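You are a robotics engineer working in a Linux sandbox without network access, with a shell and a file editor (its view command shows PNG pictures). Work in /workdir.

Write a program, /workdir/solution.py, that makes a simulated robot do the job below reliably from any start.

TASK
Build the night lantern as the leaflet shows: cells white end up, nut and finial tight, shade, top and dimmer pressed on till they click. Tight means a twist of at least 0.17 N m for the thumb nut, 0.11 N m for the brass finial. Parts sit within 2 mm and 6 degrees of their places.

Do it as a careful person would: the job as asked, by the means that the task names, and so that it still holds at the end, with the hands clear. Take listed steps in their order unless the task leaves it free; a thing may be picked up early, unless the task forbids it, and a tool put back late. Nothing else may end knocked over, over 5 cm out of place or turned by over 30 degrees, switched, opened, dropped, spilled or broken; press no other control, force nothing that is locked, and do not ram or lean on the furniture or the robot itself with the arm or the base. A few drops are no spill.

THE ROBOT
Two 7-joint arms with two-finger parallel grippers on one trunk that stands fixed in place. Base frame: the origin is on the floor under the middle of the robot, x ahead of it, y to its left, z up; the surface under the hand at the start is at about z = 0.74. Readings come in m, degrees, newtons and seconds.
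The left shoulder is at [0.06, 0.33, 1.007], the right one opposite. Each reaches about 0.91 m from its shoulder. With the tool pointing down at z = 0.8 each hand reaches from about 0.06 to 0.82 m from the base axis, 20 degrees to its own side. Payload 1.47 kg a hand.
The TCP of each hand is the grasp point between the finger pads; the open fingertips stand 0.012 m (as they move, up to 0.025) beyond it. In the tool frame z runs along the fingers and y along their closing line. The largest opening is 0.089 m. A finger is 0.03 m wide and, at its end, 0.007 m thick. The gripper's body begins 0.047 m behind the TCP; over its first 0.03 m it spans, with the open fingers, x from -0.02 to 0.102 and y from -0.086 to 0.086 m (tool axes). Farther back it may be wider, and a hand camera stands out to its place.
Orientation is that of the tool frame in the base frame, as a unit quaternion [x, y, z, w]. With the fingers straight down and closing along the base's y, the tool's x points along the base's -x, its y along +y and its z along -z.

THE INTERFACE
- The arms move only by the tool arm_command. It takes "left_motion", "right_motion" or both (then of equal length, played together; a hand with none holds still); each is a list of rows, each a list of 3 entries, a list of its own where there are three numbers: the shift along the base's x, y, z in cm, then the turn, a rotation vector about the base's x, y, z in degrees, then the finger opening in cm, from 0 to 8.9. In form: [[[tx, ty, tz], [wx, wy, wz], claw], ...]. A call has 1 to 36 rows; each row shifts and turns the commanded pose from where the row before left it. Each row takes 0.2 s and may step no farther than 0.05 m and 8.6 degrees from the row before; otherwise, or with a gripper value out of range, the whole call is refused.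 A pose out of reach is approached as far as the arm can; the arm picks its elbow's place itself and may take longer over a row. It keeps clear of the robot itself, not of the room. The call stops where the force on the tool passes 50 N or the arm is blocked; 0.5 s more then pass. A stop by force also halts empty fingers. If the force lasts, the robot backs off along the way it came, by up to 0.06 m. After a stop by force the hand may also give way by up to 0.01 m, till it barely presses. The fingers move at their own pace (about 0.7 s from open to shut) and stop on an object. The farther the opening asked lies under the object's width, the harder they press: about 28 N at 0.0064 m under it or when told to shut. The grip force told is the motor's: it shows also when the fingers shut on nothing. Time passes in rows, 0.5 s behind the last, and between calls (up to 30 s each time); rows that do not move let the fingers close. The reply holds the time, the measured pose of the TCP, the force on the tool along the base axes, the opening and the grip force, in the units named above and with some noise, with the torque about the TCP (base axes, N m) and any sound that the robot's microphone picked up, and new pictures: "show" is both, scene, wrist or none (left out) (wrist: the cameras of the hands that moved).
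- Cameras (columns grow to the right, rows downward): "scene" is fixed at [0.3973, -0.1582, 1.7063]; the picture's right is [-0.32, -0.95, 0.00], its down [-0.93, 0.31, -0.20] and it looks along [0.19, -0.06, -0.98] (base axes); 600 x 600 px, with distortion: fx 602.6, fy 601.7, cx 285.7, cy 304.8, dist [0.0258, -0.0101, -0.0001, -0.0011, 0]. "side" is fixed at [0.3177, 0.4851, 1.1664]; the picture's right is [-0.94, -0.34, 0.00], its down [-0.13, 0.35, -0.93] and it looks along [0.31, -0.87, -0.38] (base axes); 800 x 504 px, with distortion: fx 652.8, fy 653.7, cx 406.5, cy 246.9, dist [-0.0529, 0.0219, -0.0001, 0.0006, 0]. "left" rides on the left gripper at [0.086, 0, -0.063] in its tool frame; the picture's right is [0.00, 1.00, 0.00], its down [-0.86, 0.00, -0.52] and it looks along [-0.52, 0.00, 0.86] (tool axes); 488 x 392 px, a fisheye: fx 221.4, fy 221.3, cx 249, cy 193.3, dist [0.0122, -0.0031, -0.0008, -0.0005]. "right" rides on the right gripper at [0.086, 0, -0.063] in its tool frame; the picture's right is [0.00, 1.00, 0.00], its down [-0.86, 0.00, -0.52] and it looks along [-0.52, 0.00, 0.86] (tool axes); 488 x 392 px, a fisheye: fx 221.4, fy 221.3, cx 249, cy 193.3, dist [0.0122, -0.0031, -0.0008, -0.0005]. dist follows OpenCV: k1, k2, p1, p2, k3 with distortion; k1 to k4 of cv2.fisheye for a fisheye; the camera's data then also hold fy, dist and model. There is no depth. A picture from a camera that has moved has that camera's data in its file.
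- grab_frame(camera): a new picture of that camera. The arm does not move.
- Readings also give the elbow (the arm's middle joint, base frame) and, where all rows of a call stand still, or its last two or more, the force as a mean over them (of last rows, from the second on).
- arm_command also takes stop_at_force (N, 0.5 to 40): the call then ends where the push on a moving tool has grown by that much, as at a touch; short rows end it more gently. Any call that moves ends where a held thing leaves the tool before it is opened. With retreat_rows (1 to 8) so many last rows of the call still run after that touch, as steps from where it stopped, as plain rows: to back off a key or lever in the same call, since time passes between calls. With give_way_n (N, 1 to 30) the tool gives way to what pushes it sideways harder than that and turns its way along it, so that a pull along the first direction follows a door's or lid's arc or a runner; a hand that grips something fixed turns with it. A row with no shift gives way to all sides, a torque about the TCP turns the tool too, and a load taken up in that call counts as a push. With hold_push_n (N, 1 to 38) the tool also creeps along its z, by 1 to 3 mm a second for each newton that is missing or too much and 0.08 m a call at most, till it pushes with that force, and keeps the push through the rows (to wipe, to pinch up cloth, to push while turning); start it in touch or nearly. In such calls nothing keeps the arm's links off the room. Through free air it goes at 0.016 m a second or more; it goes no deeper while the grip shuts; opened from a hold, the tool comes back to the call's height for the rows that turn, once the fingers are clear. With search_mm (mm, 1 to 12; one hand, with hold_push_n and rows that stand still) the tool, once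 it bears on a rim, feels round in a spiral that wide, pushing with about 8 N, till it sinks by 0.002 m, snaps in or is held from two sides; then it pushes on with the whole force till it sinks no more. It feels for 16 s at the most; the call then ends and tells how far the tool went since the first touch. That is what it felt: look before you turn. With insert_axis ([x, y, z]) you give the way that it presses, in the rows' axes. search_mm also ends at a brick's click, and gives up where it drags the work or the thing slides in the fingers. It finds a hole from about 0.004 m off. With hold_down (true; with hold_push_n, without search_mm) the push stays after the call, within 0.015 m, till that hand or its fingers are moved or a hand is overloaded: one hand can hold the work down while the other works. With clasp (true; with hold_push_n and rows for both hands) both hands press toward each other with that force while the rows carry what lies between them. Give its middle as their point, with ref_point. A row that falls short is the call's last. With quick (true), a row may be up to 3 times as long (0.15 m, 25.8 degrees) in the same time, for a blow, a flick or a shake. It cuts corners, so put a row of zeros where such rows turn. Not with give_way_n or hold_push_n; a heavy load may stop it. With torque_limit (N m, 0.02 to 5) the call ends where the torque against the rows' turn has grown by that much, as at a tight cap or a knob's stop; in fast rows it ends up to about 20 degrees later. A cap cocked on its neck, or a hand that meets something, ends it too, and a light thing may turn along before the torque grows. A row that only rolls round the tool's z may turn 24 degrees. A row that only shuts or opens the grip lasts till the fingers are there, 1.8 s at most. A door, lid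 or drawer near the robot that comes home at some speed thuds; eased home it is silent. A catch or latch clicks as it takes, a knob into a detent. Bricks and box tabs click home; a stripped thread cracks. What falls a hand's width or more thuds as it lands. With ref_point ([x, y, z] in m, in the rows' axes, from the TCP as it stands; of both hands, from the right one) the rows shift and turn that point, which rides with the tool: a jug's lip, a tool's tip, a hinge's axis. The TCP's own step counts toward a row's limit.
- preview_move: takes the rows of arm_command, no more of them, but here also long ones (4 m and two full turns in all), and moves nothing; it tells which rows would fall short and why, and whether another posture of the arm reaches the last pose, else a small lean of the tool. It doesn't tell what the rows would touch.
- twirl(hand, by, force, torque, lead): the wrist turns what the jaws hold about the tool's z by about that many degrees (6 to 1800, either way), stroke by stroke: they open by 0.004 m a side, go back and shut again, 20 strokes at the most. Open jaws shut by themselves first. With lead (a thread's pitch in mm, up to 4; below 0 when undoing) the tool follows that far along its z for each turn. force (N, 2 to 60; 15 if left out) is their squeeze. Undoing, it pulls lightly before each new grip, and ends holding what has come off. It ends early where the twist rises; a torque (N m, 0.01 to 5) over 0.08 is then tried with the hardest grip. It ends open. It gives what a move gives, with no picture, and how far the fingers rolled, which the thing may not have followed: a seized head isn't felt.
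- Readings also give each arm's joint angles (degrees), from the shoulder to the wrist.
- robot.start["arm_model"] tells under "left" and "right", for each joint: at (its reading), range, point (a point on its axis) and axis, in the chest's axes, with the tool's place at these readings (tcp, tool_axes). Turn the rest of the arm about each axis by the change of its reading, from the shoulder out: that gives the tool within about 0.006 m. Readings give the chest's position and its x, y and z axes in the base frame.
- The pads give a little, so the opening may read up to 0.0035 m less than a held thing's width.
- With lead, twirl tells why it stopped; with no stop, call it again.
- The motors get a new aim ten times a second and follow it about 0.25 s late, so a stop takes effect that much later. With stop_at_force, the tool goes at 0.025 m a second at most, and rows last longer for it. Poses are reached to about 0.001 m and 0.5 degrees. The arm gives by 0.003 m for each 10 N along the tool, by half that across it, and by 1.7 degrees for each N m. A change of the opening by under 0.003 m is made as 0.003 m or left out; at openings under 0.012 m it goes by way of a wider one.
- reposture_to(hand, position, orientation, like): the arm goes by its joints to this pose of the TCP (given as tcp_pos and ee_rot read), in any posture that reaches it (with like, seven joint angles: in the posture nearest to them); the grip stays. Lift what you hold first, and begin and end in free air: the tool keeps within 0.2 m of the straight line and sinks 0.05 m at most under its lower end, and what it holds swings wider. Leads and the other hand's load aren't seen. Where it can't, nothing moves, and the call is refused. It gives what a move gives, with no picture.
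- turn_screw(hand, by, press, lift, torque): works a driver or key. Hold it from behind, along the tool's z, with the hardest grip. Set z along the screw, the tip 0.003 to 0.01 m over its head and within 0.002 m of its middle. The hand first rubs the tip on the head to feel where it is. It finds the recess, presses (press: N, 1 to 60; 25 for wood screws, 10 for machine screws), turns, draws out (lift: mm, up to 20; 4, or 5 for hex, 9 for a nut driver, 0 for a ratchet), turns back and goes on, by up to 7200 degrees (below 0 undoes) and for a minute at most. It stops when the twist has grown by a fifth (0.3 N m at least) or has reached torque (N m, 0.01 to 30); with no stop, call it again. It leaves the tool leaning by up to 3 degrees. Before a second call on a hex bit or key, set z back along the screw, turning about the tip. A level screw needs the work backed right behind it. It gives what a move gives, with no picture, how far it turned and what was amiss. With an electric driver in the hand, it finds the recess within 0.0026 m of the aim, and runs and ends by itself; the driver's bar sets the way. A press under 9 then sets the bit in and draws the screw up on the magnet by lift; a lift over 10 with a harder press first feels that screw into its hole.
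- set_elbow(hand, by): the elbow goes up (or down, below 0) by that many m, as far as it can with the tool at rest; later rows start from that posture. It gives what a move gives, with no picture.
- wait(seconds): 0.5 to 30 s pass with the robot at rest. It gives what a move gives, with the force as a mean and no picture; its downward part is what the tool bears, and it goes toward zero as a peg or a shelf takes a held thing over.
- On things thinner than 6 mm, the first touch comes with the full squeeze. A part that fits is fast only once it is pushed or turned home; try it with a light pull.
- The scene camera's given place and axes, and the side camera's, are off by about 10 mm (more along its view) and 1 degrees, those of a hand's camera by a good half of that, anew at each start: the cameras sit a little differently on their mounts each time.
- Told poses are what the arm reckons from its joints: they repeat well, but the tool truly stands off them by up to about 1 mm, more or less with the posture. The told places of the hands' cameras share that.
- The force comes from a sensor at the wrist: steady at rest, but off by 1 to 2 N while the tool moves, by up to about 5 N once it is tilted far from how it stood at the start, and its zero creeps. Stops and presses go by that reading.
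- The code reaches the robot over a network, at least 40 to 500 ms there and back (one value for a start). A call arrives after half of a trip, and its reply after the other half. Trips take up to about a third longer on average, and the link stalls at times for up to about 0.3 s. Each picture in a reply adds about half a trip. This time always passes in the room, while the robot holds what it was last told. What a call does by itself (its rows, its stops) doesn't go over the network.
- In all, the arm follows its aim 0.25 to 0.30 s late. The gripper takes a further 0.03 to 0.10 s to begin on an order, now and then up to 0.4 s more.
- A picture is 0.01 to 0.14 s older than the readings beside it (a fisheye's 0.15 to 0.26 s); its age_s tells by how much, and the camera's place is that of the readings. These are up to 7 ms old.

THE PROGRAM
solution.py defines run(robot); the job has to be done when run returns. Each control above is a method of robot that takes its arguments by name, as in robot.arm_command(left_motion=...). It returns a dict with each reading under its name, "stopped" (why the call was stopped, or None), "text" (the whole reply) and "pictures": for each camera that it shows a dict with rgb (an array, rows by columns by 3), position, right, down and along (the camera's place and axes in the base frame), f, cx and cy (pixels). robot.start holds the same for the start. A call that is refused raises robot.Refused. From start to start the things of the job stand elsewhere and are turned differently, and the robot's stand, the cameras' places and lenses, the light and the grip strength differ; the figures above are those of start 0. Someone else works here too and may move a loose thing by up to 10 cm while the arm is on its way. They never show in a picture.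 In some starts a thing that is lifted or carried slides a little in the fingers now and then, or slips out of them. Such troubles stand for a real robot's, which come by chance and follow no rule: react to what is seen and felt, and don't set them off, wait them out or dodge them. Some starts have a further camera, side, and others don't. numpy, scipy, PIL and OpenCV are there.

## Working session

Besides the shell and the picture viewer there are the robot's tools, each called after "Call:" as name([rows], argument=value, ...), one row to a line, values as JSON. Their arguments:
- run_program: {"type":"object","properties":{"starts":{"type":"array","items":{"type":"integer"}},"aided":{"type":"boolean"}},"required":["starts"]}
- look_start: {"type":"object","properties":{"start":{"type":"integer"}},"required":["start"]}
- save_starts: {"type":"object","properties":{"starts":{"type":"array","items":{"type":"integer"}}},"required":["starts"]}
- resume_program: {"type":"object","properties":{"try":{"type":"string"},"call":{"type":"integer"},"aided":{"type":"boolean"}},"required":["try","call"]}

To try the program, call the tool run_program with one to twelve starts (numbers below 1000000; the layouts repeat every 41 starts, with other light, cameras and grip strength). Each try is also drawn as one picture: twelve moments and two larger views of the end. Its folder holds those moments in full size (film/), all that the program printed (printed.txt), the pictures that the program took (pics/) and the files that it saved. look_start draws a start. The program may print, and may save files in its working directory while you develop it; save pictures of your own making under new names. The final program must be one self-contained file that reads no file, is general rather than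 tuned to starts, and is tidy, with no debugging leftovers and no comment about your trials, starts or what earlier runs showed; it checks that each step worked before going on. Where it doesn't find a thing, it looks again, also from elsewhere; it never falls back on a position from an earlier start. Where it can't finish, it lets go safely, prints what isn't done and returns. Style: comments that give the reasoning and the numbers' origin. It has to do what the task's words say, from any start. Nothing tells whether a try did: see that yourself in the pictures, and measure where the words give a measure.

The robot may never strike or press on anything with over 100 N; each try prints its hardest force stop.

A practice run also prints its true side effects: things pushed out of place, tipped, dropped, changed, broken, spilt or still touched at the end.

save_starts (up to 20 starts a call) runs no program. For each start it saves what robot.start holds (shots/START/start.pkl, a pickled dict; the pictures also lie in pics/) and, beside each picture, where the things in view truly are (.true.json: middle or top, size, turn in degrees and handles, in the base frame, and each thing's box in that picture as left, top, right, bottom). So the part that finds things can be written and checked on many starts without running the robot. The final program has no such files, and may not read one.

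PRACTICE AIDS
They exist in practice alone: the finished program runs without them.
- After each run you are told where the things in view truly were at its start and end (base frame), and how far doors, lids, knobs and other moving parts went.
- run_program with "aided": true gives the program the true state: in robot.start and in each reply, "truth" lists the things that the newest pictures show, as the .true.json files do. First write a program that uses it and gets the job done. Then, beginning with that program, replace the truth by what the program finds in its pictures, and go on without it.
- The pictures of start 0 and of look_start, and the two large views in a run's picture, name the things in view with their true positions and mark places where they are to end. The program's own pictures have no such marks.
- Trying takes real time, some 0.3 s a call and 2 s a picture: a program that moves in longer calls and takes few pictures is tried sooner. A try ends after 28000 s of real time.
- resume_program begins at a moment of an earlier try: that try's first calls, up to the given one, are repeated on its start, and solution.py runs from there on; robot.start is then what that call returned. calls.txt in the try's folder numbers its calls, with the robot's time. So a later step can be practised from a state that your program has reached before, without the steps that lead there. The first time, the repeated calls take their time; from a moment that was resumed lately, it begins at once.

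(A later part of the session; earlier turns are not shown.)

```bash
cd /workdir; cat src/a_head.py src/c2_parts.py src/g_room.py src/h_arm.py
```

```text
from contextlib import suppress
from functools import cached_property
from itertools import islice, product
from typing import NamedTuple

import numpy as np
import cv2
from scipy.ndimage import binary_dilation
from scipy.optimize import linear_sum_assignment
from scipy.spatial import KDTree
from scipy.spatial.transform import Rotation

MM = 1e-3
UP = np.array([0.0, 0.0, 1.0])
TABLE_Z = 0.74  # told height of the table; the camera fit is tied to it


def unit(v):
    return v / (np.linalg.norm(v, axis=-1, keepdims=True) + 1e-12)


def turn(rotvec):
    """Rotation matrix of a rotation vector in radians."""
    return cv2.Rodrigues(np.asarray(rotvec, float))[0]


def about_z(degrees):
    return turn(UP * np.radians(degrees))


def rotvec_of(matrix):
    return Rotation.from_matrix(matrix).as_rotvec()


def wrap(degrees, period=360.0):
    return (degrees + period / 2) % period - period / 2


def bearing(v):
    return float(np.degrees(np.arctan2(v[1], v[0])))


def heading(degrees):
    return about_z(degrees)[:, 0]


def angle_between(a, b):
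    return float(np.degrees(np.arccos(np.clip(unit(a) @ unit(b), -1, 1))))


# The kit. Outer sizes are the parts' own; rims, bores and steps were measured from
# pictures at close range and are good to about 0.2 mm.
def tube(inner, outer, height):
    return Shape(Solid([(inner, 0), (outer, 0), (outer, height), (inner, height)]))


PIN = heading(-90) * 44.0  # the dimmer's pin on the foot, mm
SOCKETS = [heading(90 + 120 * k) * 12.1 for k in range(3)]  # one lies opposite the pin
SHAPES = {
    "foot": Shape(Solid([(0, 0), (56, 0), (56, 13), (53, 16), (22.8, 16), (22.8, 34.7), (2.6, 35, 0), (2.6, 87), (0, 87)]),
                  Solid([(0, 15), (2.4, 15, 0), (2.4, 22.5), (0, 22.5)], PIN),
                  *(Solid([(0, 17), (7.75, 17, 0), (7.75, 35.2), (7.75, 36, 0), (0, 36)], at, hollow=True) for at in SOCKETS)),
    "pin": Shape(Solid([(0, 0), (2.4, 0, 0), (2.4, 6.5), (0, 6.5)])),
    "socket": Shape(Solid([(7.75, 0, 0), (7.75, 0.1)])),  # its rim alone
    "cell": Shape(Solid([(0, 0), (7.2, 0), (7.2, 38.4), (7.2, 48.9), (2.7, 48.9, 0), (2.7, 50.2), (0, 50.2)])),
    "barrel": tube(23.4, 26.8, 52),
    "dimmer": Shape(Solid([(0, 0), (8.4, 0), (8.4, 14.3), (0, 15)])),
    "collar": tube(27.4, 30, 11.9),
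    "plate": Shape(Solid([(3.4, 0), (27, 0), (27, 8.3), (22.4, 8), (22.6, 13.7), (20, 13.6), (19.9, 8.2), (3.4, 8)])),
    "nut": Shape(Solid([(3.6, 0), (7, 0), (7, 6, 0), (12.3, 6), (12.3, 15.8), (3.6, 16)])),
    "filter": tube(15.9, 18.85, 34),
    "shade": Shape(Solid([(23.2, 0), (27, 0), (26.3, 18, 0), (25, 36, 0), (23.6, 52), (20.05, 52)])),
    "top": Shape(Solid([(0, 0), (19.7, 0), (19.7, 6, 0), (25, 6), (25, 14), (15, 17, 0), (2.3, 18.5, 0), (2.3, 26), (0, 26)])),
    "finial": Shape(Solid([(0, 0), (9, 0), (9, 12, 0), (12.5, 15.3), (12.5, 23.9), (8, 28.2), (0, 28.2)])),
}
TUBES = ("barrel", "collar", "filter")  # the same both ways up
# How far a part's axis can lean when it has fallen on the table, from the faces of its hull.
RESTS = {"cell": (90,), "barrel": (90,), "dimmer": (90, 180), "collar": (90,), "plate": (180,), "nut": (48, 90, 180),
         "filter": (90,), "shade": (93.5, 180), "top": (152,), "finial": (77, 90, 136, 180)}


def resting(name, spot, tilt, toward):
    """A part on the table with its middle over the spot and its axis leaning toward a bearing."""
    thing = Thing(name, spot, about_z(toward) @ turn([0, np.radians(tilt), 0]))
    thing.position += spot - thing.middle
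    thing.position[2] += TABLE_Z - thing.placed(thing.shape.skin)[:, 2].min()
    return thing


class Fit(NamedTuple):
    """How a part is held and how it goes on."""
    width: float  # between the fingers
    tips: float  # the fingertips above its underside
    lowest: float  # any lower, they would meet the lantern or the part the palm
    highest: float  # any higher, they would not hold it
    entry: float  # its underside above the foot's, where it would strike a rim if it were off
    seat: float  # the same where it belongs
    onto: str  # the part that guides it
    finish: str


FITS = {name: Fit(*np.multiply(sizes, MM), onto, finish) for name, *sizes, onto, finish in [
    ("foot", 45.6, 21, 18, 28, 0, 0, "", ""),
    ("cell", 14.4, 34, 22, 42, 35, 16, "foot", "lower"),
    ("barrel", 53.6, 32, 22, 44, 35, 16, "foot", "lower"),
    ("dimmer", 16.8, 4, 3, 8, 22.5, 16, "foot", "press"),
    ("collar", 60.0, 2, 1, 6, 68, 16, "barrel", "let fall"),
    ("plate", 53.6, 2, 0, 4, 87, 68, "foot", "lower"),
    ("nut", 24.2, 8, 6, 11, 87, 77, "foot", "screw"),
    ("filter", 37.7, 16, 8, 27, 82, 77, "plate", "lower"),
    ("shade", 48.5, 36, 26, 43, 82, 77, "plate", "press"),
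    ("top", 49.7, 6.5, 3, 9, 129, 123, "shade", "press"),
    ("finial", 24.8, 13, 5, 19, 150, 141, "top", "screw")]}
# The leaflet's order, with each part's place on the foot (mm).
STEPS = ([("cell", socket) for socket in SOCKETS] + [("barrel", np.zeros(3)), ("dimmer", PIN)]
         + [(name, np.zeros(3)) for name in ("collar", "plate", "nut", "filter", "shade", "top", "finial")])


class Room:
    """What the arms must keep clear of: the wall, and a height map of the table."""
    CELL = 2 * MM
    X = np.arange(0.2, 1.1, CELL)  # covers what either hand can reach
    Y = np.arange(-0.75, 0.5, CELL)

    def __init__(self):
        self.wall = self.front = None  # y of the wall on the right, x of the mat's near edge
        self.clutter = np.zeros((len(self.X), len(self.Y)), np.float32)  # all that is no lantern part
        self.mat = self.clutter > 0  # where the bare mat has been seen
        self.foreign = None  # where things lie that are known to belong to others
        self.things = []
        # A loose thing may have been moved unseen, so the hand travels as if the tallest stood everywhere.
        self.tallest = SHAPES["foot"].height
        self.unsure = []  # what may be there and has not been looked at yet
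        self.nearer = 0.0  # by how much the wall was felt to be nearer than it looks
        self.maps = {}  # the height maps last asked for
        self.clicks = 0  # snap fits heard to take, less those heard to let go again

    @property
    def middle(self):
        """The middle of the clear part of the mat, between the wall, the leaflet and the other kit."""
        return np.array([self.front + 0.355, self.wall + 0.34, TABLE_Z])

    def grid(self, z=TABLE_Z):
        return np.stack(np.broadcast_arrays(self.X[:, None], self.Y, z), -1)

    def cells(self, points):
        return (np.clip(np.round((points[..., 0] - self.X[0]) / self.CELL), 0, len(self.X) - 1).astype(int),
                np.clip(np.round((points[..., 1] - self.Y[0]) / self.CELL), 0, len(self.Y) - 1).astype(int))

    def chart(self, views, doubt=0.0):
        """Map the wall and the clutter: what no view has shown as mat is taken to be in the way.

        `doubt` is the error of a camera that has not been fitted yet; what it shows is not kept."""
        mat, grid = self.mat.copy(), self.grid()
        for view in views:
            steep = unit(view.eye - grid)[..., 2] > 0.5  # flatter rays magnify the camera's error
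            mat |= (view.sample(view.mat, view.pixels(grid)) > 0.5) & steep
        mat = cv2.morphologyEx(np.uint8(mat), cv2.MORPH_OPEN, np.ones((3, 3), np.uint8))
        _, labels, stats, _ = cv2.connectedComponentsWithStats(mat)
        mat = labels == 1 + np.argmax(stats[1:, cv2.CC_STAT_AREA])
        if not doubt:
            self.mat = mat
        # Things hide bits of the mat's edges, so an edge is where the outermost quarter of it lies.
        right = np.percentile(self.Y[mat.argmax(1)][mat.any(1)], 25)
        self.front = np.percentile(self.X[mat.argmax(0)][mat.any(0)], 25)
        self.wall = right - 0.013 + doubt + self.nearer  # a wooden rim lies between mat and wall
        self.block(~mat & (self.X[:, None] > self.front + 0.01) & (self.Y > right + 0.006))

    def block(self, blocked):
        """Give the clutter its heights, which are not measured.

        The leaflets, at the back, lean at 54 degrees up to 0.27 m. Of the other kit,
        the small things are under 0.07 m and the hull is 0.12 m high."""
        depth = self.X[:, None] - np.maximum.accumulate(np.where(blocked, 0, self.X[:, None]))
        most = np.clip(1.5 * (self.X[:, None] - self.middle[0] - 0.08), 0.13, 0.28)
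        self.clutter = np.float32(np.clip(1.5 * depth, 0.07, most) * blocked)
        self.maps = {}

    def likely(self, radius):
        """How likely each spot is to hold a lantern part of this radius (0 to 1).

        It would have mostly bare mat round it, as a leaflet's edge has not. The clear part of
        the mat reaches 0.34 m from its middle; beyond that the other kit begins."""
        span = np.arange(-radius - 0.03, radius + 0.03, self.CELL)
        ring = np.abs(np.hypot(span[:, None], span) - radius - 0.018) < 0.01
        apart = cv2.filter2D(np.float32(self.clutter == 0), -1, np.float32(ring / ring.sum())) > 0.6
        apart &= (self.Y > self.wall - 0.02) & (self.X[:, None] > self.front + 0.04)  # its wooden rim looks like brass
        if self.foreign is not None:
            apart &= ~self.foreign
        return apart * np.exp(-(np.linalg.norm(self.grid() - self.middle, axis=-1) / 0.42) ** 8)

    def explain(self, things):
        """Take known things, and the bits of mat that they hide, out of the clutter."""
        self.things = things
        blocked = np.uint8(self.clutter > 0)
        for thing in things:
            blocked[np.linalg.norm((self.grid() - thing.middle)[..., :2], axis=-1) < thing.bound + 0.01] = 0
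        self.block(cv2.morphologyEx(blocked, cv2.MORPH_OPEN, np.ones((3, 3), np.uint8)) > 0)

    def stamped(self, things):
        """The height map with the things in it, drawn as piles of discs from the bottom up."""
        discs = []
        for thing in things:
            tilt, toward = np.radians(thing.tilt), bearing(thing.axis)
            for solid in (s for s in thing.shape.solids if not s.hollow):
                for a, b in zip(solid.points, solid.points[1:]):
                    for r, z in np.linspace(a, b, 2 + int(abs(b[1] - a[1]) / (4 * MM))):
                        x, y, z = thing.placed(solid.at + UP * z)
                        discs.append((z + r * np.sin(tilt) - TABLE_Z, y - self.Y[0], x - self.X[0],
                                      max(r * abs(np.cos(tilt)), min(r, 3 * MM)), r, toward))
        heights = np.zeros_like(self.clutter)
        for height, *sizes, toward in sorted(discs):
            column, row, short, long = (int(size / self.CELL * 16) for size in sizes)
            cv2.ellipse(heights, (column, row), (short, long), 90 - toward, 0, 360, float(height), -1, shift=4)
        return np.maximum(heights, self.clutter)

    def heights(self, margin, without=()):
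        """The height map with everything widened by the margin."""
        things, width = [t for t in self.things + self.unsure if t not in without], int(round(margin / self.CELL))
        key = width, *((t.shape, *t.position, *t.axis) for t in things)
        if key not in self.maps:
            disc = cv2.getStructuringElement(cv2.MORPH_ELLIPSE, (2 * width + 1,) * 2)
            heights = cv2.dilate(self.heights(0, without), disc) if width else self.stamped(things)
            self.maps = dict(list(self.maps.items())[-30:] + [(key, heights)])
        return self.maps[key]

    def headroom(self, points, margin, without=()):
        """How far the lowest of the points stays above what lies under it."""
        return float((points[:, 2] - TABLE_Z - self.heights(margin, without)[self.cells(points)]).min())


OPEN = 0.089


def tool_axes(side, lean=0.0):
    """The tool pointing down with its camera at the bearing `side`; a lean raises the camera."""
    c, s = np.cos(np.radians(lean)), np.sin(np.radians(lean))
    x, z = heading(side) * c + UP * s, heading(side) * s - UP * c
    return np.c_[x, np.cross(z, x), z]


def box_skin(low, high, spacing):
    """Points on the faces of a box."""
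    lines = [np.linspace(a, b, 2 + int((b - a) / spacing)) for a, b in zip(low, high)]
    points = np.stack(np.meshgrid(*lines), -1).reshape(-1, 3)
    return points[(np.isclose(points, low) | np.isclose(points, high)).any(1)]


_skins = {}


def hand_skin(opening):
    """Points all over the gripper, in the tool frame."""
    key = round(opening / MM)
    if key not in _skins:
        wide = max(0.055, opening / 2 + 0.042)  # the links: 86 mm as told when open
        body = [((-0.020, -wide, -0.085), (0.020, wide, -0.047)),
                ((-0.060, -0.052, -0.150), (0.040, 0.052, -0.085)),  # housing
                ((0.066, -0.018, -0.082), (0.102, 0.018, -0.047)),  # camera
                ((0.020, -0.008, -0.120), (0.080, 0.008, -0.070))]  # its bracket
        _skins[key] = np.vstack([box_skin(*b, 5 * MM) for b in finger_boxes(opening)] + [box_skin(*b, 9 * MM) for b in body])
    return _skins[key]


class Kinematics:
    """An arm's joints, from the model that the robot tells."""

    def __init__(self, start, hand):
        model, chest = start["arm_model"][hand], np.array(start["chest position"])
        self.inward = 1 if hand == "right" else -1  # along y; the arms mirror each other
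        self.at = np.array(model["at"])
        self.range = np.array(model["range"])
        self.points, self.axes = np.array(model["point"]) + chest, unit(np.array(model["axis"]))
        self.tcp, self.tool = np.array(model["tcp"]) + chest, np.array(model["tool_axes"]).T
        self.shoulder = self.points[0]

    def forward(self, joints):
        """The joints' points and axes, and the tool's position and axes."""
        rotation, shift = np.eye(3), np.zeros(3)
        points, axes = np.empty((7, 3)), np.empty((7, 3))
        for i, change in enumerate(np.radians(joints - self.at)):
            points[i], axes[i] = rotation @ self.points[i] + shift, rotation @ self.axes[i]
            step = turn(axes[i] * change)
            rotation, shift = step @ rotation, step @ (shift - points[i]) + points[i]
        return points, axes, rotation @ self.tcp + shift, rotation @ self.tool

    def swivel(self, points):
        """Degrees that the elbow leans inward, about the line from shoulder to wrist."""
        line, elbow = unit(points[4] - points[0]), points[3] - points[0]
        up = unit(UP - line * line[2])
        return self.inward * np.degrees(np.arctan2(elbow @ np.cross(up, line), elbow @ up))

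    def step(self, joints, position, rotation):
        """Jacobian and pose error at these joints."""
        points, axes, tcp, tool = self.forward(joints)
        jacobian = np.vstack([np.cross(axes, tcp - points).T, axes.T])
        return jacobian, np.r_[position - tcp, cv2.Rodrigues(rotation @ tool.T)[0].ravel()], points, axes

    def solve(self, position, rotation, swivel):
        """Joints for a pose with the elbow at `swivel`, or None."""
        if np.linalg.norm(position - 0.25 * rotation[:, 2] - self.shoulder) > 0.73:
            return None  # the wrist, 0.25 m behind the TCP, is beyond the stretched arm's 0.73 m
        toward = self.inward * bearing(position - self.points[0])
        # A typical posture for a tool that points down, turned toward the place.
        joints = np.array([toward - 2.2 * swivel, -45, 2.2 * swivel, 90, swivel, 70, 0.0])
        if abs(swivel) < 60:
            joints[[0, 2]] = toward - np.sign(swivel) * 110, np.sign(swivel) * 110
        if rotation[2, 2] > -0.2:  # for a level tool the wrist is turned over, or it would hang 0.11 m under it
            joints[4:6] = 180, 55
        _, axes, _, tool = self.forward(joints)
        joints[6] = np.degrees(np.arctan2(np.cross(tool[:, 0], rotation[:, 0]) @ axes[6], tool[:, 0] @ rotation[:, 0]))
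        for _ in range(25):
            jacobian, error, points, axes = self.step(joints, position, rotation)
            now = self.swivel(points)
            error = np.r_[error, np.radians(swivel - now)]
            if np.abs(error).max() < 1e-4:
                break
            row = np.zeros(7)
            for i in range(4):  # only the first four joints move elbow and wrist
                moved = points.copy()
                moved[i + 1:] += np.cross(axes[i], points[i + 1:] - points[i]) * 1e-4
                row[i] = np.radians(self.swivel(moved) - now) / 1e-4
            jacobian = np.vstack([jacobian, row])
            change = np.linalg.solve(jacobian.T @ jacobian + 1e-5 * np.eye(7), jacobian.T @ error)
            joints = joints + np.degrees(change) * min(1, 0.5 / np.abs(change).max())
        else:
            return None
        # The shoulder gives the same elbow in two ways. Changing over takes a wide swing, so each arm keeps to one.
        if joints[1] > 0 if self.inward > 0 else abs(wrap(joints[2])) > 90:
            joints = joints * [1, -1, 1, 1, 1, 1, 1] + [180, 0, 180, 0, 0, 0, 0]
        return wrap(joints) if self.within(wrap(joints)) else None

    def within(self, joints, margin=10):
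        # The elbow is straight at 21 degrees, and within 12 of that it hardly moves the hand;
        # folded beyond 162 the robot refuses the pose.
        return bool((joints > self.range[:, 0] + margin).all() and (joints < self.range[:, 1] - margin).all()
                    and 33 < joints[3] < 162)

    def follow(self, joints, position, rotation, count=8):
        """The postures along a straight move: the arm takes the least turn of its joints."""
        _, _, start, tool = self.forward(joints)
        swing, path = rotvec_of(rotation @ tool.T), []
        for s in np.linspace(0, 1, count + 1)[1:]:
            for _ in range(3):
                jacobian, error, _, _ = self.step(joints, start + s * (position - start), turn(s * swing) @ tool)
                joints = joints + np.degrees(jacobian.T @ np.linalg.solve(jacobian @ jacobian.T + 1e-4 * np.eye(6), error))
            path.append(joints)
        return path

    def balls(self, joints):
        """Centres and radii of balls that cover the links, as pictures of the arm show them.

        The elbow's housing ends 0.135 m outward of its joint, the wrist's 0.125 m."""
        points, axes, tcp, tool = self.forward(joints)
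        shoulder, elbow, wrist = points[0], points[3], points[4]
        out4, out6 = -self.inward * axes[3], -self.inward * axes[5]
        along = axes[4] * np.sign(axes[4] @ (wrist - elbow))
        flange = tcp - tool[:, 2] * 0.17
        chains = [(0.060, [shoulder, points[2]]),
                  (0.050, [elbow - 0.04 * out4, elbow + 0.09 * out4, wrist - 0.22 * along, wrist - 0.15 * along]),
                  (0.036, [wrist - 0.15 * along, wrist - 0.08 * along + 0.085 * out6, wrist + 0.09 * out6]),
                  (0.046, [wrist + 0.075 * out6, wrist - 0.01 * out6, tcp - tool[:, 2] * 0.255, flange])]
        centres = [np.vstack([np.linspace(a, b, 4) for a, b in zip(c, c[1:])]) for _, c in chains]
        return np.vstack(centres), np.concatenate([np.full(len(c), r) for c, (r, _) in zip(centres, chains)])
```

```bash
cd /workdir; cat src/i_motion.py src/j_survey.py
```

```text
class Trouble(Exception):
    """A step did not go as planned."""


class NoWay(Trouble):
    """The arm has no way to a pose; it has touched nothing."""


class Astray(Trouble):
    """A part is not where it was last seen or held."""


class Dropped(Astray):
    """A part has slipped out of the fingers."""


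# Elbow leans to try: the right one inward, off the wall, and the left one outward, off the right arm.
SWIVELS = {"right": (50, 62, 38, 74, 26, 10), "left": (-15, -5, -26, -40)}
CARRY_MARGIN = 0.018  # room kept all round on the way from place to place


class Arm:
    """One arm: its readings, its moves, and the check that they touch nothing."""

    def __init__(self, robot, hand, room):
        self.robot, self.hand, self.room = robot, hand, room
        self.model = Kinematics(robot.start, hand)
        self.mount = np.zeros(6)
        self.other = None
        self.load = None  # what the fingers hold, as a thing in the tool frame
        self.load_width = 0.0
        self.asked = OPEN
        self.retries = 0  # a step that is tried again is tried in another way
        self.read(robot.start)
        # The arm follows its aim in steps of 1 mm and half a degree. Moves are reckoned from
        # the aim, not from the reading, or these errors would add up.
        self.aim, self.aim_axes = self.position, self.axes

    def read(self, reply):
        def value(name):
            return np.array(reply[f"{self.hand}_{name}"], float)
        self.position, self.axes = value("tcp_pos"), Rotation.from_quat(value("ee_rot")).as_matrix()
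        self.joints, self.force = value("joint angles"), value("contact_force")
        self.opening, self.twist = float(value("gripper_width")), float(value("moment")[2])

    def call(self, control, **arguments):
        try:
            reply = getattr(self.robot, control)(**arguments)
        except self.robot.Refused as refusal:
            raise NoWay(f"the {self.hand} arm refused a move: {refusal}")
        self.read(reply)
        heard = reply.get("heard") or ""
        self.room.clicks += heard.count("snap") - heard.count("pop")
        if self.load is not None and self.opening < self.load_width - 6 * MM:
            name, self.load = self.load.name, None
            self.aim, self.aim_axes = self.position, self.axes
            raise Dropped(f"the {name} slipped out of the fingers")
        return reply

    @property
    def side(self):
        return bearing(self.axes[:, 0])

    def carried(self):
        """The load where it is in the room."""
        return Thing(self.load.name, self.position + self.axes @ self.load.position, self.axes @ self.load.rotation, self.load.shape)

    def take_as_load(self, thing):
        self.load = Thing(thing.name, (thing.position - self.position) @ self.axes, self.axes.T @ thing.rotation, thing.shape)
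        self.load_width = self.opening

    def sides(self):
        """Bearings for the camera, those that need the least turn of the wrist first."""
        return sorted(range(0, 360, 15), key=lambda side: self.wrist_turn(side + 100 * self.retries))

    def wrist_turn(self, side):
        return abs((side - 147) % 360 - (self.side - 147) % 360)  # the wrist's stop lies near 147 degrees

    # Straight moves

    def rows(self, shift=np.zeros(3), swing=np.zeros(3), step=0.04, still=0, **options):
        """Shift (m) and turn (rad) in equal rows, then stand for `still` rows."""
        count = int(np.ceil(max(np.linalg.norm(shift) / step, np.linalg.norm(swing) / 0.14)))
        rows = [[(shift * 100 / count).tolist(), np.degrees(swing / count).tolist(), self.asked * 100] for _ in range(count)]
        rows += [[[0, 0, 0], [0, 0, 0], self.asked * 100]] * max(still, 0 if rows else 1)
        for first in range(0, len(rows), 36):
            reply = self.call("arm_command", **{f"{self.hand}_motion": rows[first:first + 36]}, **options)
            if reply["stopped"]:
                break
        if not reply["stopped"] and not options.keys() & {"hold_push_n", "give_way_n"}:
            self.aim, self.aim_axes = self.aim + shift, turn(swing) @ self.aim_axes
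            if np.linalg.norm(self.aim - self.position) > 2.5 * MM:  # a push before had left the true aim elsewhere
                self.aim = self.position
        elif "stop_at_force" in options and not swing.any():  # the aim stays on the line
            self.aim = self.aim + unit(shift) * (unit(shift) @ (self.position - self.aim))
        else:
            self.aim, self.aim_axes = self.position, self.axes
        return reply

    def move(self, position, axes=None, **options):
        swing = np.zeros(3) if axes is None else rotvec_of(axes @ self.aim_axes.T)
        return self.rows(position - self.aim, swing * (np.linalg.norm(swing) > 1e-6), **options)

    def go(self, position, axes=None, **options):
        """A straight move through free air."""
        stopped = self.move(position, axes, **options)["stopped"]
        if stopped:
            raise Trouble(f"the {self.hand} arm was stopped: {stopped}")

    def roll(self, degrees, step=22.5, **options):
        """Turn about the tool's own z, clockwise as seen from behind; returns the reply and the turn made."""
        count, before = int(np.ceil(abs(degrees) / step)), self.axes
        row = [[0, 0, 0], (self.aim_axes[:, 2] * degrees / count).tolist(), self.asked * 100]
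        reply = self.call("arm_command", **{f"{self.hand}_motion": [row] * count}, **options)
        self.aim, self.aim_axes = self.position, self.axes
        return reply, degrees / 2 + wrap(bearing(before.T @ self.axes[:, 0]) - degrees / 2)

    def grip(self, opening, **options):
        self.asked = float(np.clip(opening, 0, OPEN))
        return self.rows(**options)

    def spread(self, opening):
        """Open the empty fingers in the air, a step away from the wall if they need the room."""
        lack = self.room.wall + 0.01 - (hand_skin(opening) @ self.axes[1]).min() - self.position[1]
        if lack > 0:
            self.go(self.aim + [0, lack + 2 * MM, 0])
        if opening != self.asked:
            self.grip(opening)

    def look(self):
        """A picture from the hand at rest; the still row outlasts the camera's delay."""
        return self.view_in(self.rows(show="wrist"))

    def view_in(self, reply):
        return View(reply["pictures"][self.hand], self.mount, (self.position, self.axes, self.opening))

    # Room to move

    def skin(self, opening):
        """Points on the hand and its load, and in their middle, so that no post is left to stand up inside them."""
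        points = [hand_skin(opening), [0, 0, tip_reach(opening)]]
        return np.vstack(points if self.load is None else points + [self.load.position, self.load.placed(self.load.shape.skin)])

    def lack(self, skin):
        """How much higher these points have to be for travel."""
        return CARRY_MARGIN - min(self.room.headroom(skin, CARRY_MARGIN), skin[:, 2].min() - TABLE_Z - self.room.tallest)

    def above(self, position, axes, opening):
        """The lowest place straight above a pose from which the hand can travel."""
        return position + UP * max(0, self.lack(self.skin(opening) @ axes.T + position) + 2 * MM)

    def spare(self, joints, opening, margin, without=()):
        """How much more than the margin the arm at these joints has to spare (m)."""
        _, _, position, axes = self.model.forward(joints)
        skin = self.skin(opening) @ axes.T + position
        centres, radii = self.model.balls(joints)
        links = max(margin, 0.02)  # the links' forms are known less well than the hand's
        gaps = [-self.lack(skin) if margin >= CARRY_MARGIN else self.room.headroom(skin, margin, without),
                self.room.headroom(centres - UP * radii[:, None], 0.05, without) - links,
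                skin[:, 1].min() - self.room.wall - margin,
                (centres[:, 1] - radii).min() - self.room.wall - links]
        other = self.other
        others, sizes = other.model.balls(other.joints)
        others, sizes = np.vstack([others, other.position - other.axes[:, 2] * 0.06]), np.r_[sizes, 0.11]
        mine, radii = np.vstack([centres, position - axes[:, 2] * 0.06]), np.r_[radii, 0.11]
        apart = np.linalg.norm(mine[:, None] - others, axis=-1) - sizes - radii[:, None] - links
        if apart[-1, -1] < 0:  # the balls round the two hands meet; the hands need not
            apart[-1, -1] = KDTree(other.skin(other.opening)).query((skin - other.position) @ other.axes)[0].min() - 0.7 * margin
        return min(*gaps, apart.min())

    def postures(self, position, axes):
        for swivel in SWIVELS[self.hand]:
            joints = self.model.solve(position, axes, swivel)
            if joints is not None:
                yield joints

    def posture(self, position, axes, margin=CARRY_MARGIN):
        """Joints for a pose with room to spare, or None."""
        return next((q for q in self.postures(position, axes) if self.spare(q, self.asked, margin) >= 0), None)

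    def way_down(self, poses, opening, without=(), lift=0.0):
        """The first of the (position, axes) poses that the hand can sink to from above with the most room.

        Returns its number in the list, the place above it (by `lift` at least) and the joints there."""
        hand = [hand_skin(opening) @ axes.T + position for position, axes in poses]
        postures = {}
        for margin in (0.012, 0.008, 0.004):
            for i, (position, axes) in enumerate(poses):
                if self.room.headroom(hand[i], margin, without) < 0 or hand[i][:, 1].min() < self.room.wall + margin:
                    continue
                top = self.above(position + UP * lift, axes, opening)
                if i not in postures:
                    postures[i] = [(q, self.model.follow(q, position, axes, count=4)[-1]) for q in self.postures(top, axes)]
                for high, low in postures[i]:
                    if self.model.within(low) and min(self.spare(q, opening, margin, without) for q in (high, low)) >= 0:
                        return i, top, high
        raise NoWay("the hand has no room to get down there")

    def roll_room(self, way, opening, without):
        """How far the hand can roll from here in one way (1 or -1), in degrees."""
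        joints, degrees = self.joints, 0.0
        while degrees < 315:
            joints = self.model.follow(joints, self.position, self.axes @ about_z(way * (degrees + 22.5)), count=2)[-1]
            if not self.model.within(joints) or self.spare(joints, opening, 0.008, without) < 0:
                break
            degrees += 22.5
        return degrees

    def rise(self):
        """Straight up to the height for travel."""
        for _ in range(2):  # the first move after a push falls short
            top = self.above(self.aim, self.aim_axes, max(self.asked, self.opening))
            if top[2] > self.aim[2] + 2.5 * MM:
                self.go(top)

    def route(self, goal):
        """Postures through which the arm gets to the goal by turning its joints evenly."""
        def spare(joints):
            return self.spare(joints, max(self.asked, self.opening), CARRY_MARGIN)

        def free(a, b):
            count = 2 + int(np.abs(b - a).max() / 3)
            least = min(0, spare(a), spare(b)) - 1 * MM  # a tight end may be left the way it lies
            way = np.linspace(a, b, count + 1)
            places = np.array([self.model.forward(q)[2] for q in way[::3]] + [self.model.forward(b)[2]])
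            chord = np.linspace(places[0], places[-1], 20)
            # The robot refuses a way that swings 0.2 m wide or sinks 0.05 m under its lower end.
            if KDTree(chord).query(places)[0].max() > 0.19 or places[:, 2].min() < chord[:, 2].min() - 0.045:
                return False
            return all(spare(q) >= least for q in way[1:-1])

        if free(self.joints, goal):
            return [goal]
        ends = [self.model.forward(q)[2:] for q in (self.joints, goal)]
        random = np.random.default_rng(self.retries)
        from_here, to_goal = [], []
        for attempt in range(150):
            # Ways by one or two places in between, at first close to the direct one.
            position, axes = ends[attempt % 2]
            spread = min(0.2, 0.03 + 0.003 * attempt)
            position = position + random.uniform(0, 0.6) * (ends[1 - attempt % 2][0] - position)
            position = position + random.uniform([-1, -0.4, 0], [0.4, 1, 1]) * [1, self.model.inward, 1] * spread
            via = self.posture(position, about_z(random.uniform(-600, 600) * spread) @ axes)
            if via is None:
                continue
            first, last = free(self.joints, via), free(via, goal)
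            if first and last:
                return [via, goal]
            for a, b in [(via, q) for q in to_goal[-4:] if first] + [(q, via) for q in from_here[-4:] if last]:
                if free(a, b):
                    return [a, b, goal]
            from_here += [via] * first
            to_goal += [via] * last
        raise NoWay(f"no free way for the {self.hand} arm")

    def travel(self, position, axes, joints=None):
        """Go to a pose by the joints: rows would let the elbow drift toward the wall."""
        joints = self.posture(position, axes) if joints is None else joints
        if joints is None:
            raise NoWay(f"the {self.hand} hand has no room at {position.round(3)}")
        route = self.route(joints)
        poses = [self.model.forward(q)[2:] for q in route[:-1]] + [(position, axes)]
        for q, (place, tool) in zip(route, poses):
            reply = self.call("reposture_to", hand=self.hand, position=place.tolist(),
                              orientation=Rotation.from_matrix(tool).as_quat().tolist(), like=q.tolist())
            self.aim, self.aim_axes = (self.position, self.axes) if reply["stopped"] else (place, tool)
            if reply["stopped"]:
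                raise Trouble(f"the {self.hand} arm was stopped: {reply['stopped']}")


CAMERA = np.array([0.086, 0.0, -0.063])  # the hand camera in the tool frame, as told
PLAIN_FOOT = Shape(SHAPES["foot"].solids[0])  # without pin and sockets, while its turn is unknown
SEEN = 0.15  # edge contrast of a part that is there: a good fit gives 0.25 to 0.55, bare mat about 0


class Scout:
    """Takes the right hand's camera round the table and keeps the room's map up to date."""

    def __init__(self, arm, first_views):
        self.arm, self.room = arm, arm.room
        self.first_views = first_views
        self.lantern = []  # the foot and what has been put on it
        self.search = None  # the last tour's colour maps
        self.measured = None  # where the foot stood when its turn was last measured
        self.fallen = set()  # the names of parts that have slipped out of the fingers
        self.missed = np.zeros(3)  # the axis that a part was taken to have when the fingers did not find it
        self.room.chart(first_views, doubt=0.015)

    @property
    def foot(self):
        return self.lantern[0]

    @property
    def loose(self):
        return [t for t in self.room.things if t not in self.lantern]

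    @property
    def occluders(self):
        return self.room.things + ([self.arm.carried()] if self.arm.load else [])

    def view_from(self, eye, sides, lean=0.0):
        """A picture from `eye` or, where the arm has no room there, from higher up and nearer to the middle."""
        arm = self.arm
        for retreat in np.arange(0, 0.2, 0.015):
            for side in sides:
                axes = tool_axes(side, lean)
                position = eye + retreat * (unit((self.room.middle - eye) * [1, 1, 0]) + UP * 0.6) - axes @ CAMERA
                top = arm.above(position, axes, max(arm.asked, arm.opening))
                joints = arm.posture(top, axes) if top[2] - position[2] < self.room.tallest else None
                if joints is not None:
                    try:
                        arm.travel(top, axes, joints)
                        return arm.look()
                    except NoWay:
                        continue
        raise NoWay(f"the camera cannot get near {eye.round(2)}")

    def overhead(self, point, side):
        """A picture from straight above: there an error in height does not shift what is seen."""
        return self.view_from(point + UP * 0.115, side + np.array([0, 45, -45, 90, -90, 180]))

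    def tour(self, spread):
        """Pictures from all round the kit, looking inward: each spot shows in three or more."""
        middle, views = self.room.middle, []
        self.arm.spread(OPEN)  # shut fingers would hide the middle of each picture
        for side in sorted((180, 225, 270, 315, 0, 45, 90, 118), key=lambda s: (s - 147) % 360, reverse=0 < self.arm.side < 147):
            way = heading(side) / np.abs(heading(side)).max() ** 0.5
            try:
                views.append(self.view_from(middle + way * [0.15, 0.21, 0] * spread + UP * 0.25, [side], lean=15))
            except NoWay:
                continue
            if not self.lantern:  # the first map grows as the hand goes
                self.room.chart(self.first_views + views, doubt=0.015)
        return views

    def survey(self, names, spread=1.0):
        """Find the lantern and the named loose parts."""
        room, views, first = self.room, self.tour(spread), self.measured is None
        search = Search(room, views)
        marks = [thing for name in ("foot", "barrel", "filter") for thing, _ in search.peaks(name, 1)]
        if not marks or marks[0].name != "foot":
            raise Astray("the foot is not to be seen")
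        foot = marks[0]
        foot.shape = PLAIN_FOOT
        if first:
            for slack in (0.02, 0.008, 0):  # the camera's told place is off by up to 15 mm
                calibrate(views, marks, slack)
        snap(foot, views, slides(8 * MM))
        refine(foot, views)
        self.lantern = self.lantern or [Thing("foot", foot.position)]
        self.shift_lantern(foot.position, self.foot.rotation)
        room.chart(views)
        self.search = Search(room, views)
        # From afar, a part that has fallen upside down would pass for a standing one.
        parts = [p for p in self.search.parts(names, self.lantern) if p.name not in self.fallen
                 or any(t.name == p.name and t.tilt < 5 and np.linalg.norm(t.position - p.position) < 5 * MM for t in self.loose)]
        room.explain(self.lantern + parts)
        if room.foreign is None and len(parts) == len(names):
            room.foreign = room.heights(6 * MM, without=room.things + room.unsure) > 0
        if first or np.linalg.norm(foot.position - self.measured) > 3 * MM:
            self.measure_foot(views, fit_camera=first)

    def examine(self, name, spot, axis):
        """Look at a spot from three sides; returns the merit of the part's best fit there, and that fit.

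        The hand stays back from the spot, on the robot's side, or its shadow would fall on it."""
        away = bearing(spot - self.arm.model.shoulder)
        self.arm.spread(OPEN)
        views = [self.view_from(spot - heading(side) * 0.09 + UP * 0.17, side + np.array([0, 25, -25]), lean=25)
                 for side in sorted(away + np.array([-100, 0, 100]), key=self.arm.wrist_turn)]
        others, size = self.room.things, Thing(name, spot).bound
        leaning = perches(name, spot + UP * size, spot - [0.02, 0.02, 0], spot + [0.02, 0.02, 2 * size], views, others)
        merit, part = best_fit(rests(name, spot, views, others), leaning, views, others, axis)
        note("examine", name, part.middle / MM, part.tilt, bearing(part.axis), merit)
        return merit, part

    def hunt(self, name, spots, axis):
        """Find a part that the tour did not show standing, or that was let go with its axis at a slant."""
        fits = []
        for spot in spots:
            try:
                fits.append(self.examine(name, spot, axis))
            except NoWay:
                continue
            if fits[-1][0] > 0.2:  # the part scores 0.16 to 0.4, other things up to 0.11
                break
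        merit, part = max(fits, key=lambda fit: fit[0], default=(0, None))
        if merit < max(0.09, 0.14 - 0.01 * self.arm.retries):
            raise Astray(f"the {name} is not to be seen")
        self.room.explain(self.room.things + [part])
        return part

    def shift_lantern(self, position, rotation):
        """Take the foot to be at this pose, with all that is on it."""
        was = self.foot.copy()
        for part in self.lantern:
            part.position = position + rotation @ was.local(part.position)
            part.rotation = rotation @ was.rotation.T @ part.rotation

    def measure_foot(self, views=(), fit_camera=False):
        """Find how the foot is turned. Looks from three sides also pin down the camera's mount."""
        foot = Thing("foot", self.foot.position, shape=PLAIN_FOOT)
        above = foot.position + UP * max(t.position[2] + t.shape.height - TABLE_Z - 0.04 for t in self.lantern)
        close = [self.overhead(above, side) for side in sorted((210, 330, 90), key=self.arm.wrist_turn)]
        views, on_axis = list(views) + close, [t for t in self.lantern[1:] if t.name not in ("cell", "dimmer")]
        snap(foot, views, slides(3 * MM), self.lantern[1:])
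        refine(foot, views, ON_TABLE, self.lantern[1:])
        contrasts = [outline.contrast(disc_of(3)).max() for outline in outlines_of(foot, close, self.lantern[1:])]
        note("foot seen", contrasts)
        if min(contrasts, default=0) < SEEN:
            raise Astray("the foot is not where it was")
        # The sockets tell the turn but for a third of a circle, and the pin tells which third.
        marks = [("pin", PIN * MM + UP * 0.016)] + [("socket", at * MM + UP * 0.0352) for at in SOCKETS]
        marks += [(t.name, self.foot.local(t.position)) for t in self.lantern[1:] if t not in on_axis]

        def match(degrees):
            turned = (Thing(name, foot.position + about_z(degrees) @ at) for name, at in marks)
            return sum(outline.contrast(disc_of(1.5)).max() / (3 if mark.name in ("socket", "cell") else 1)
                       for mark in turned for outline in outlines_of(mark, close, on_axis))
        foot = Thing("foot", foot.position, about_z(max(range(0, 360, 2), key=match)))
        for _ in range(3 * fit_camera):
            calibrate(views, [foot] + self.loose)
        refine(foot, views, ON_TABLE_TURNING, self.lantern[1:])
        note("foot", foot.position / MM, bearing(foot.rotation[:, 0]))
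        self.shift_lantern(foot.position, foot.rotation)
        self.measured = foot.position

    def sight(self, thing, side, point=None):
        """Measure a thing's place anew from above it; returns the picture."""
        point = np.r_[thing.middle[:2], thing.placed(thing.shape.skin)[:, 2].max()] if point is None else point
        for other_side in (side, side + 100):  # from one side the hand's shadow may drown it
            view, trial = self.overhead(point, other_side), thing.copy()
            others = [t for t in self.occluders if t is not thing]
            snap(trial, [view], slides(5 * MM), others)
            contrast = refine(trial, [view], ON_TABLE_TURNING, others)
            note("sight", thing.name, (trial.position - thing.position)[:2] / MM, contrast)
            if contrast > SEEN:
                if thing is self.foot:
                    self.shift_lantern(trial.position, trial.rotation)
                thing.position, thing.rotation = trial.position, trial.rotation
                return view
        raise Astray(f"the {thing.name} is not where it was")

    def easy(self, places):
        """Where the upright hand can work turned any way, and the left one can hold the top (from the arms' models)."""
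        right, left = (np.linalg.norm((places - arm.model.shoulder)[..., :2], axis=-1) for arm in (self.arm, self.arm.other))
        return (right > 0.32) & (right < 0.645) & (left < 0.88) & (places[..., 1] > self.room.wall + 0.135)

    def free_spots(self, radius, near):
        """Bare places in easy reach for a thing of this radius: the nearest ones with a finger's room round them."""
        room = self.room
        bare = cv2.distanceTransform(np.uint8(room.heights(0) == 0), cv2.DIST_L2, 5) * room.CELL - radius
        grid = room.grid()
        usable = self.easy(grid) & (bare > 0.01) & (grid[..., 0] > room.front + radius + 0.03)
        spots, costs = grid[usable], (np.linalg.norm(grid - near, axis=-1) + 10 * np.maximum(0, 0.03 - bare))[usable]
        while len(spots):
            best = spots[np.argmin(costs)]
            yield best
            apart = np.linalg.norm(spots - best, axis=1) > 0.03
            spots, costs = spots[apart], costs[apart]

    def is_bare(self, spot, radius, side):
        """Look whether nothing has been put on a spot."""
        view = self.overhead(spot + UP * 0.04, side)
        points = spot + disc_of(radius / (2 * MM)) * 2 * MM @ np.eye(3)[:2]
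        for shift in np.vstack([np.zeros(3), np.eye(3), -np.eye(3)]) * 0.015:  # the load may have slid by that much
            points = points[view.shows(points + shift, self.occluders)]
        coloured = (view.sample(view.tints, view.pixels(points)).max(1) > 0.6).sum() if len(points) else 0
        note("bare", len(points), coloured)
        return coloured < 15  # a cell's end covers 40 of these points
```

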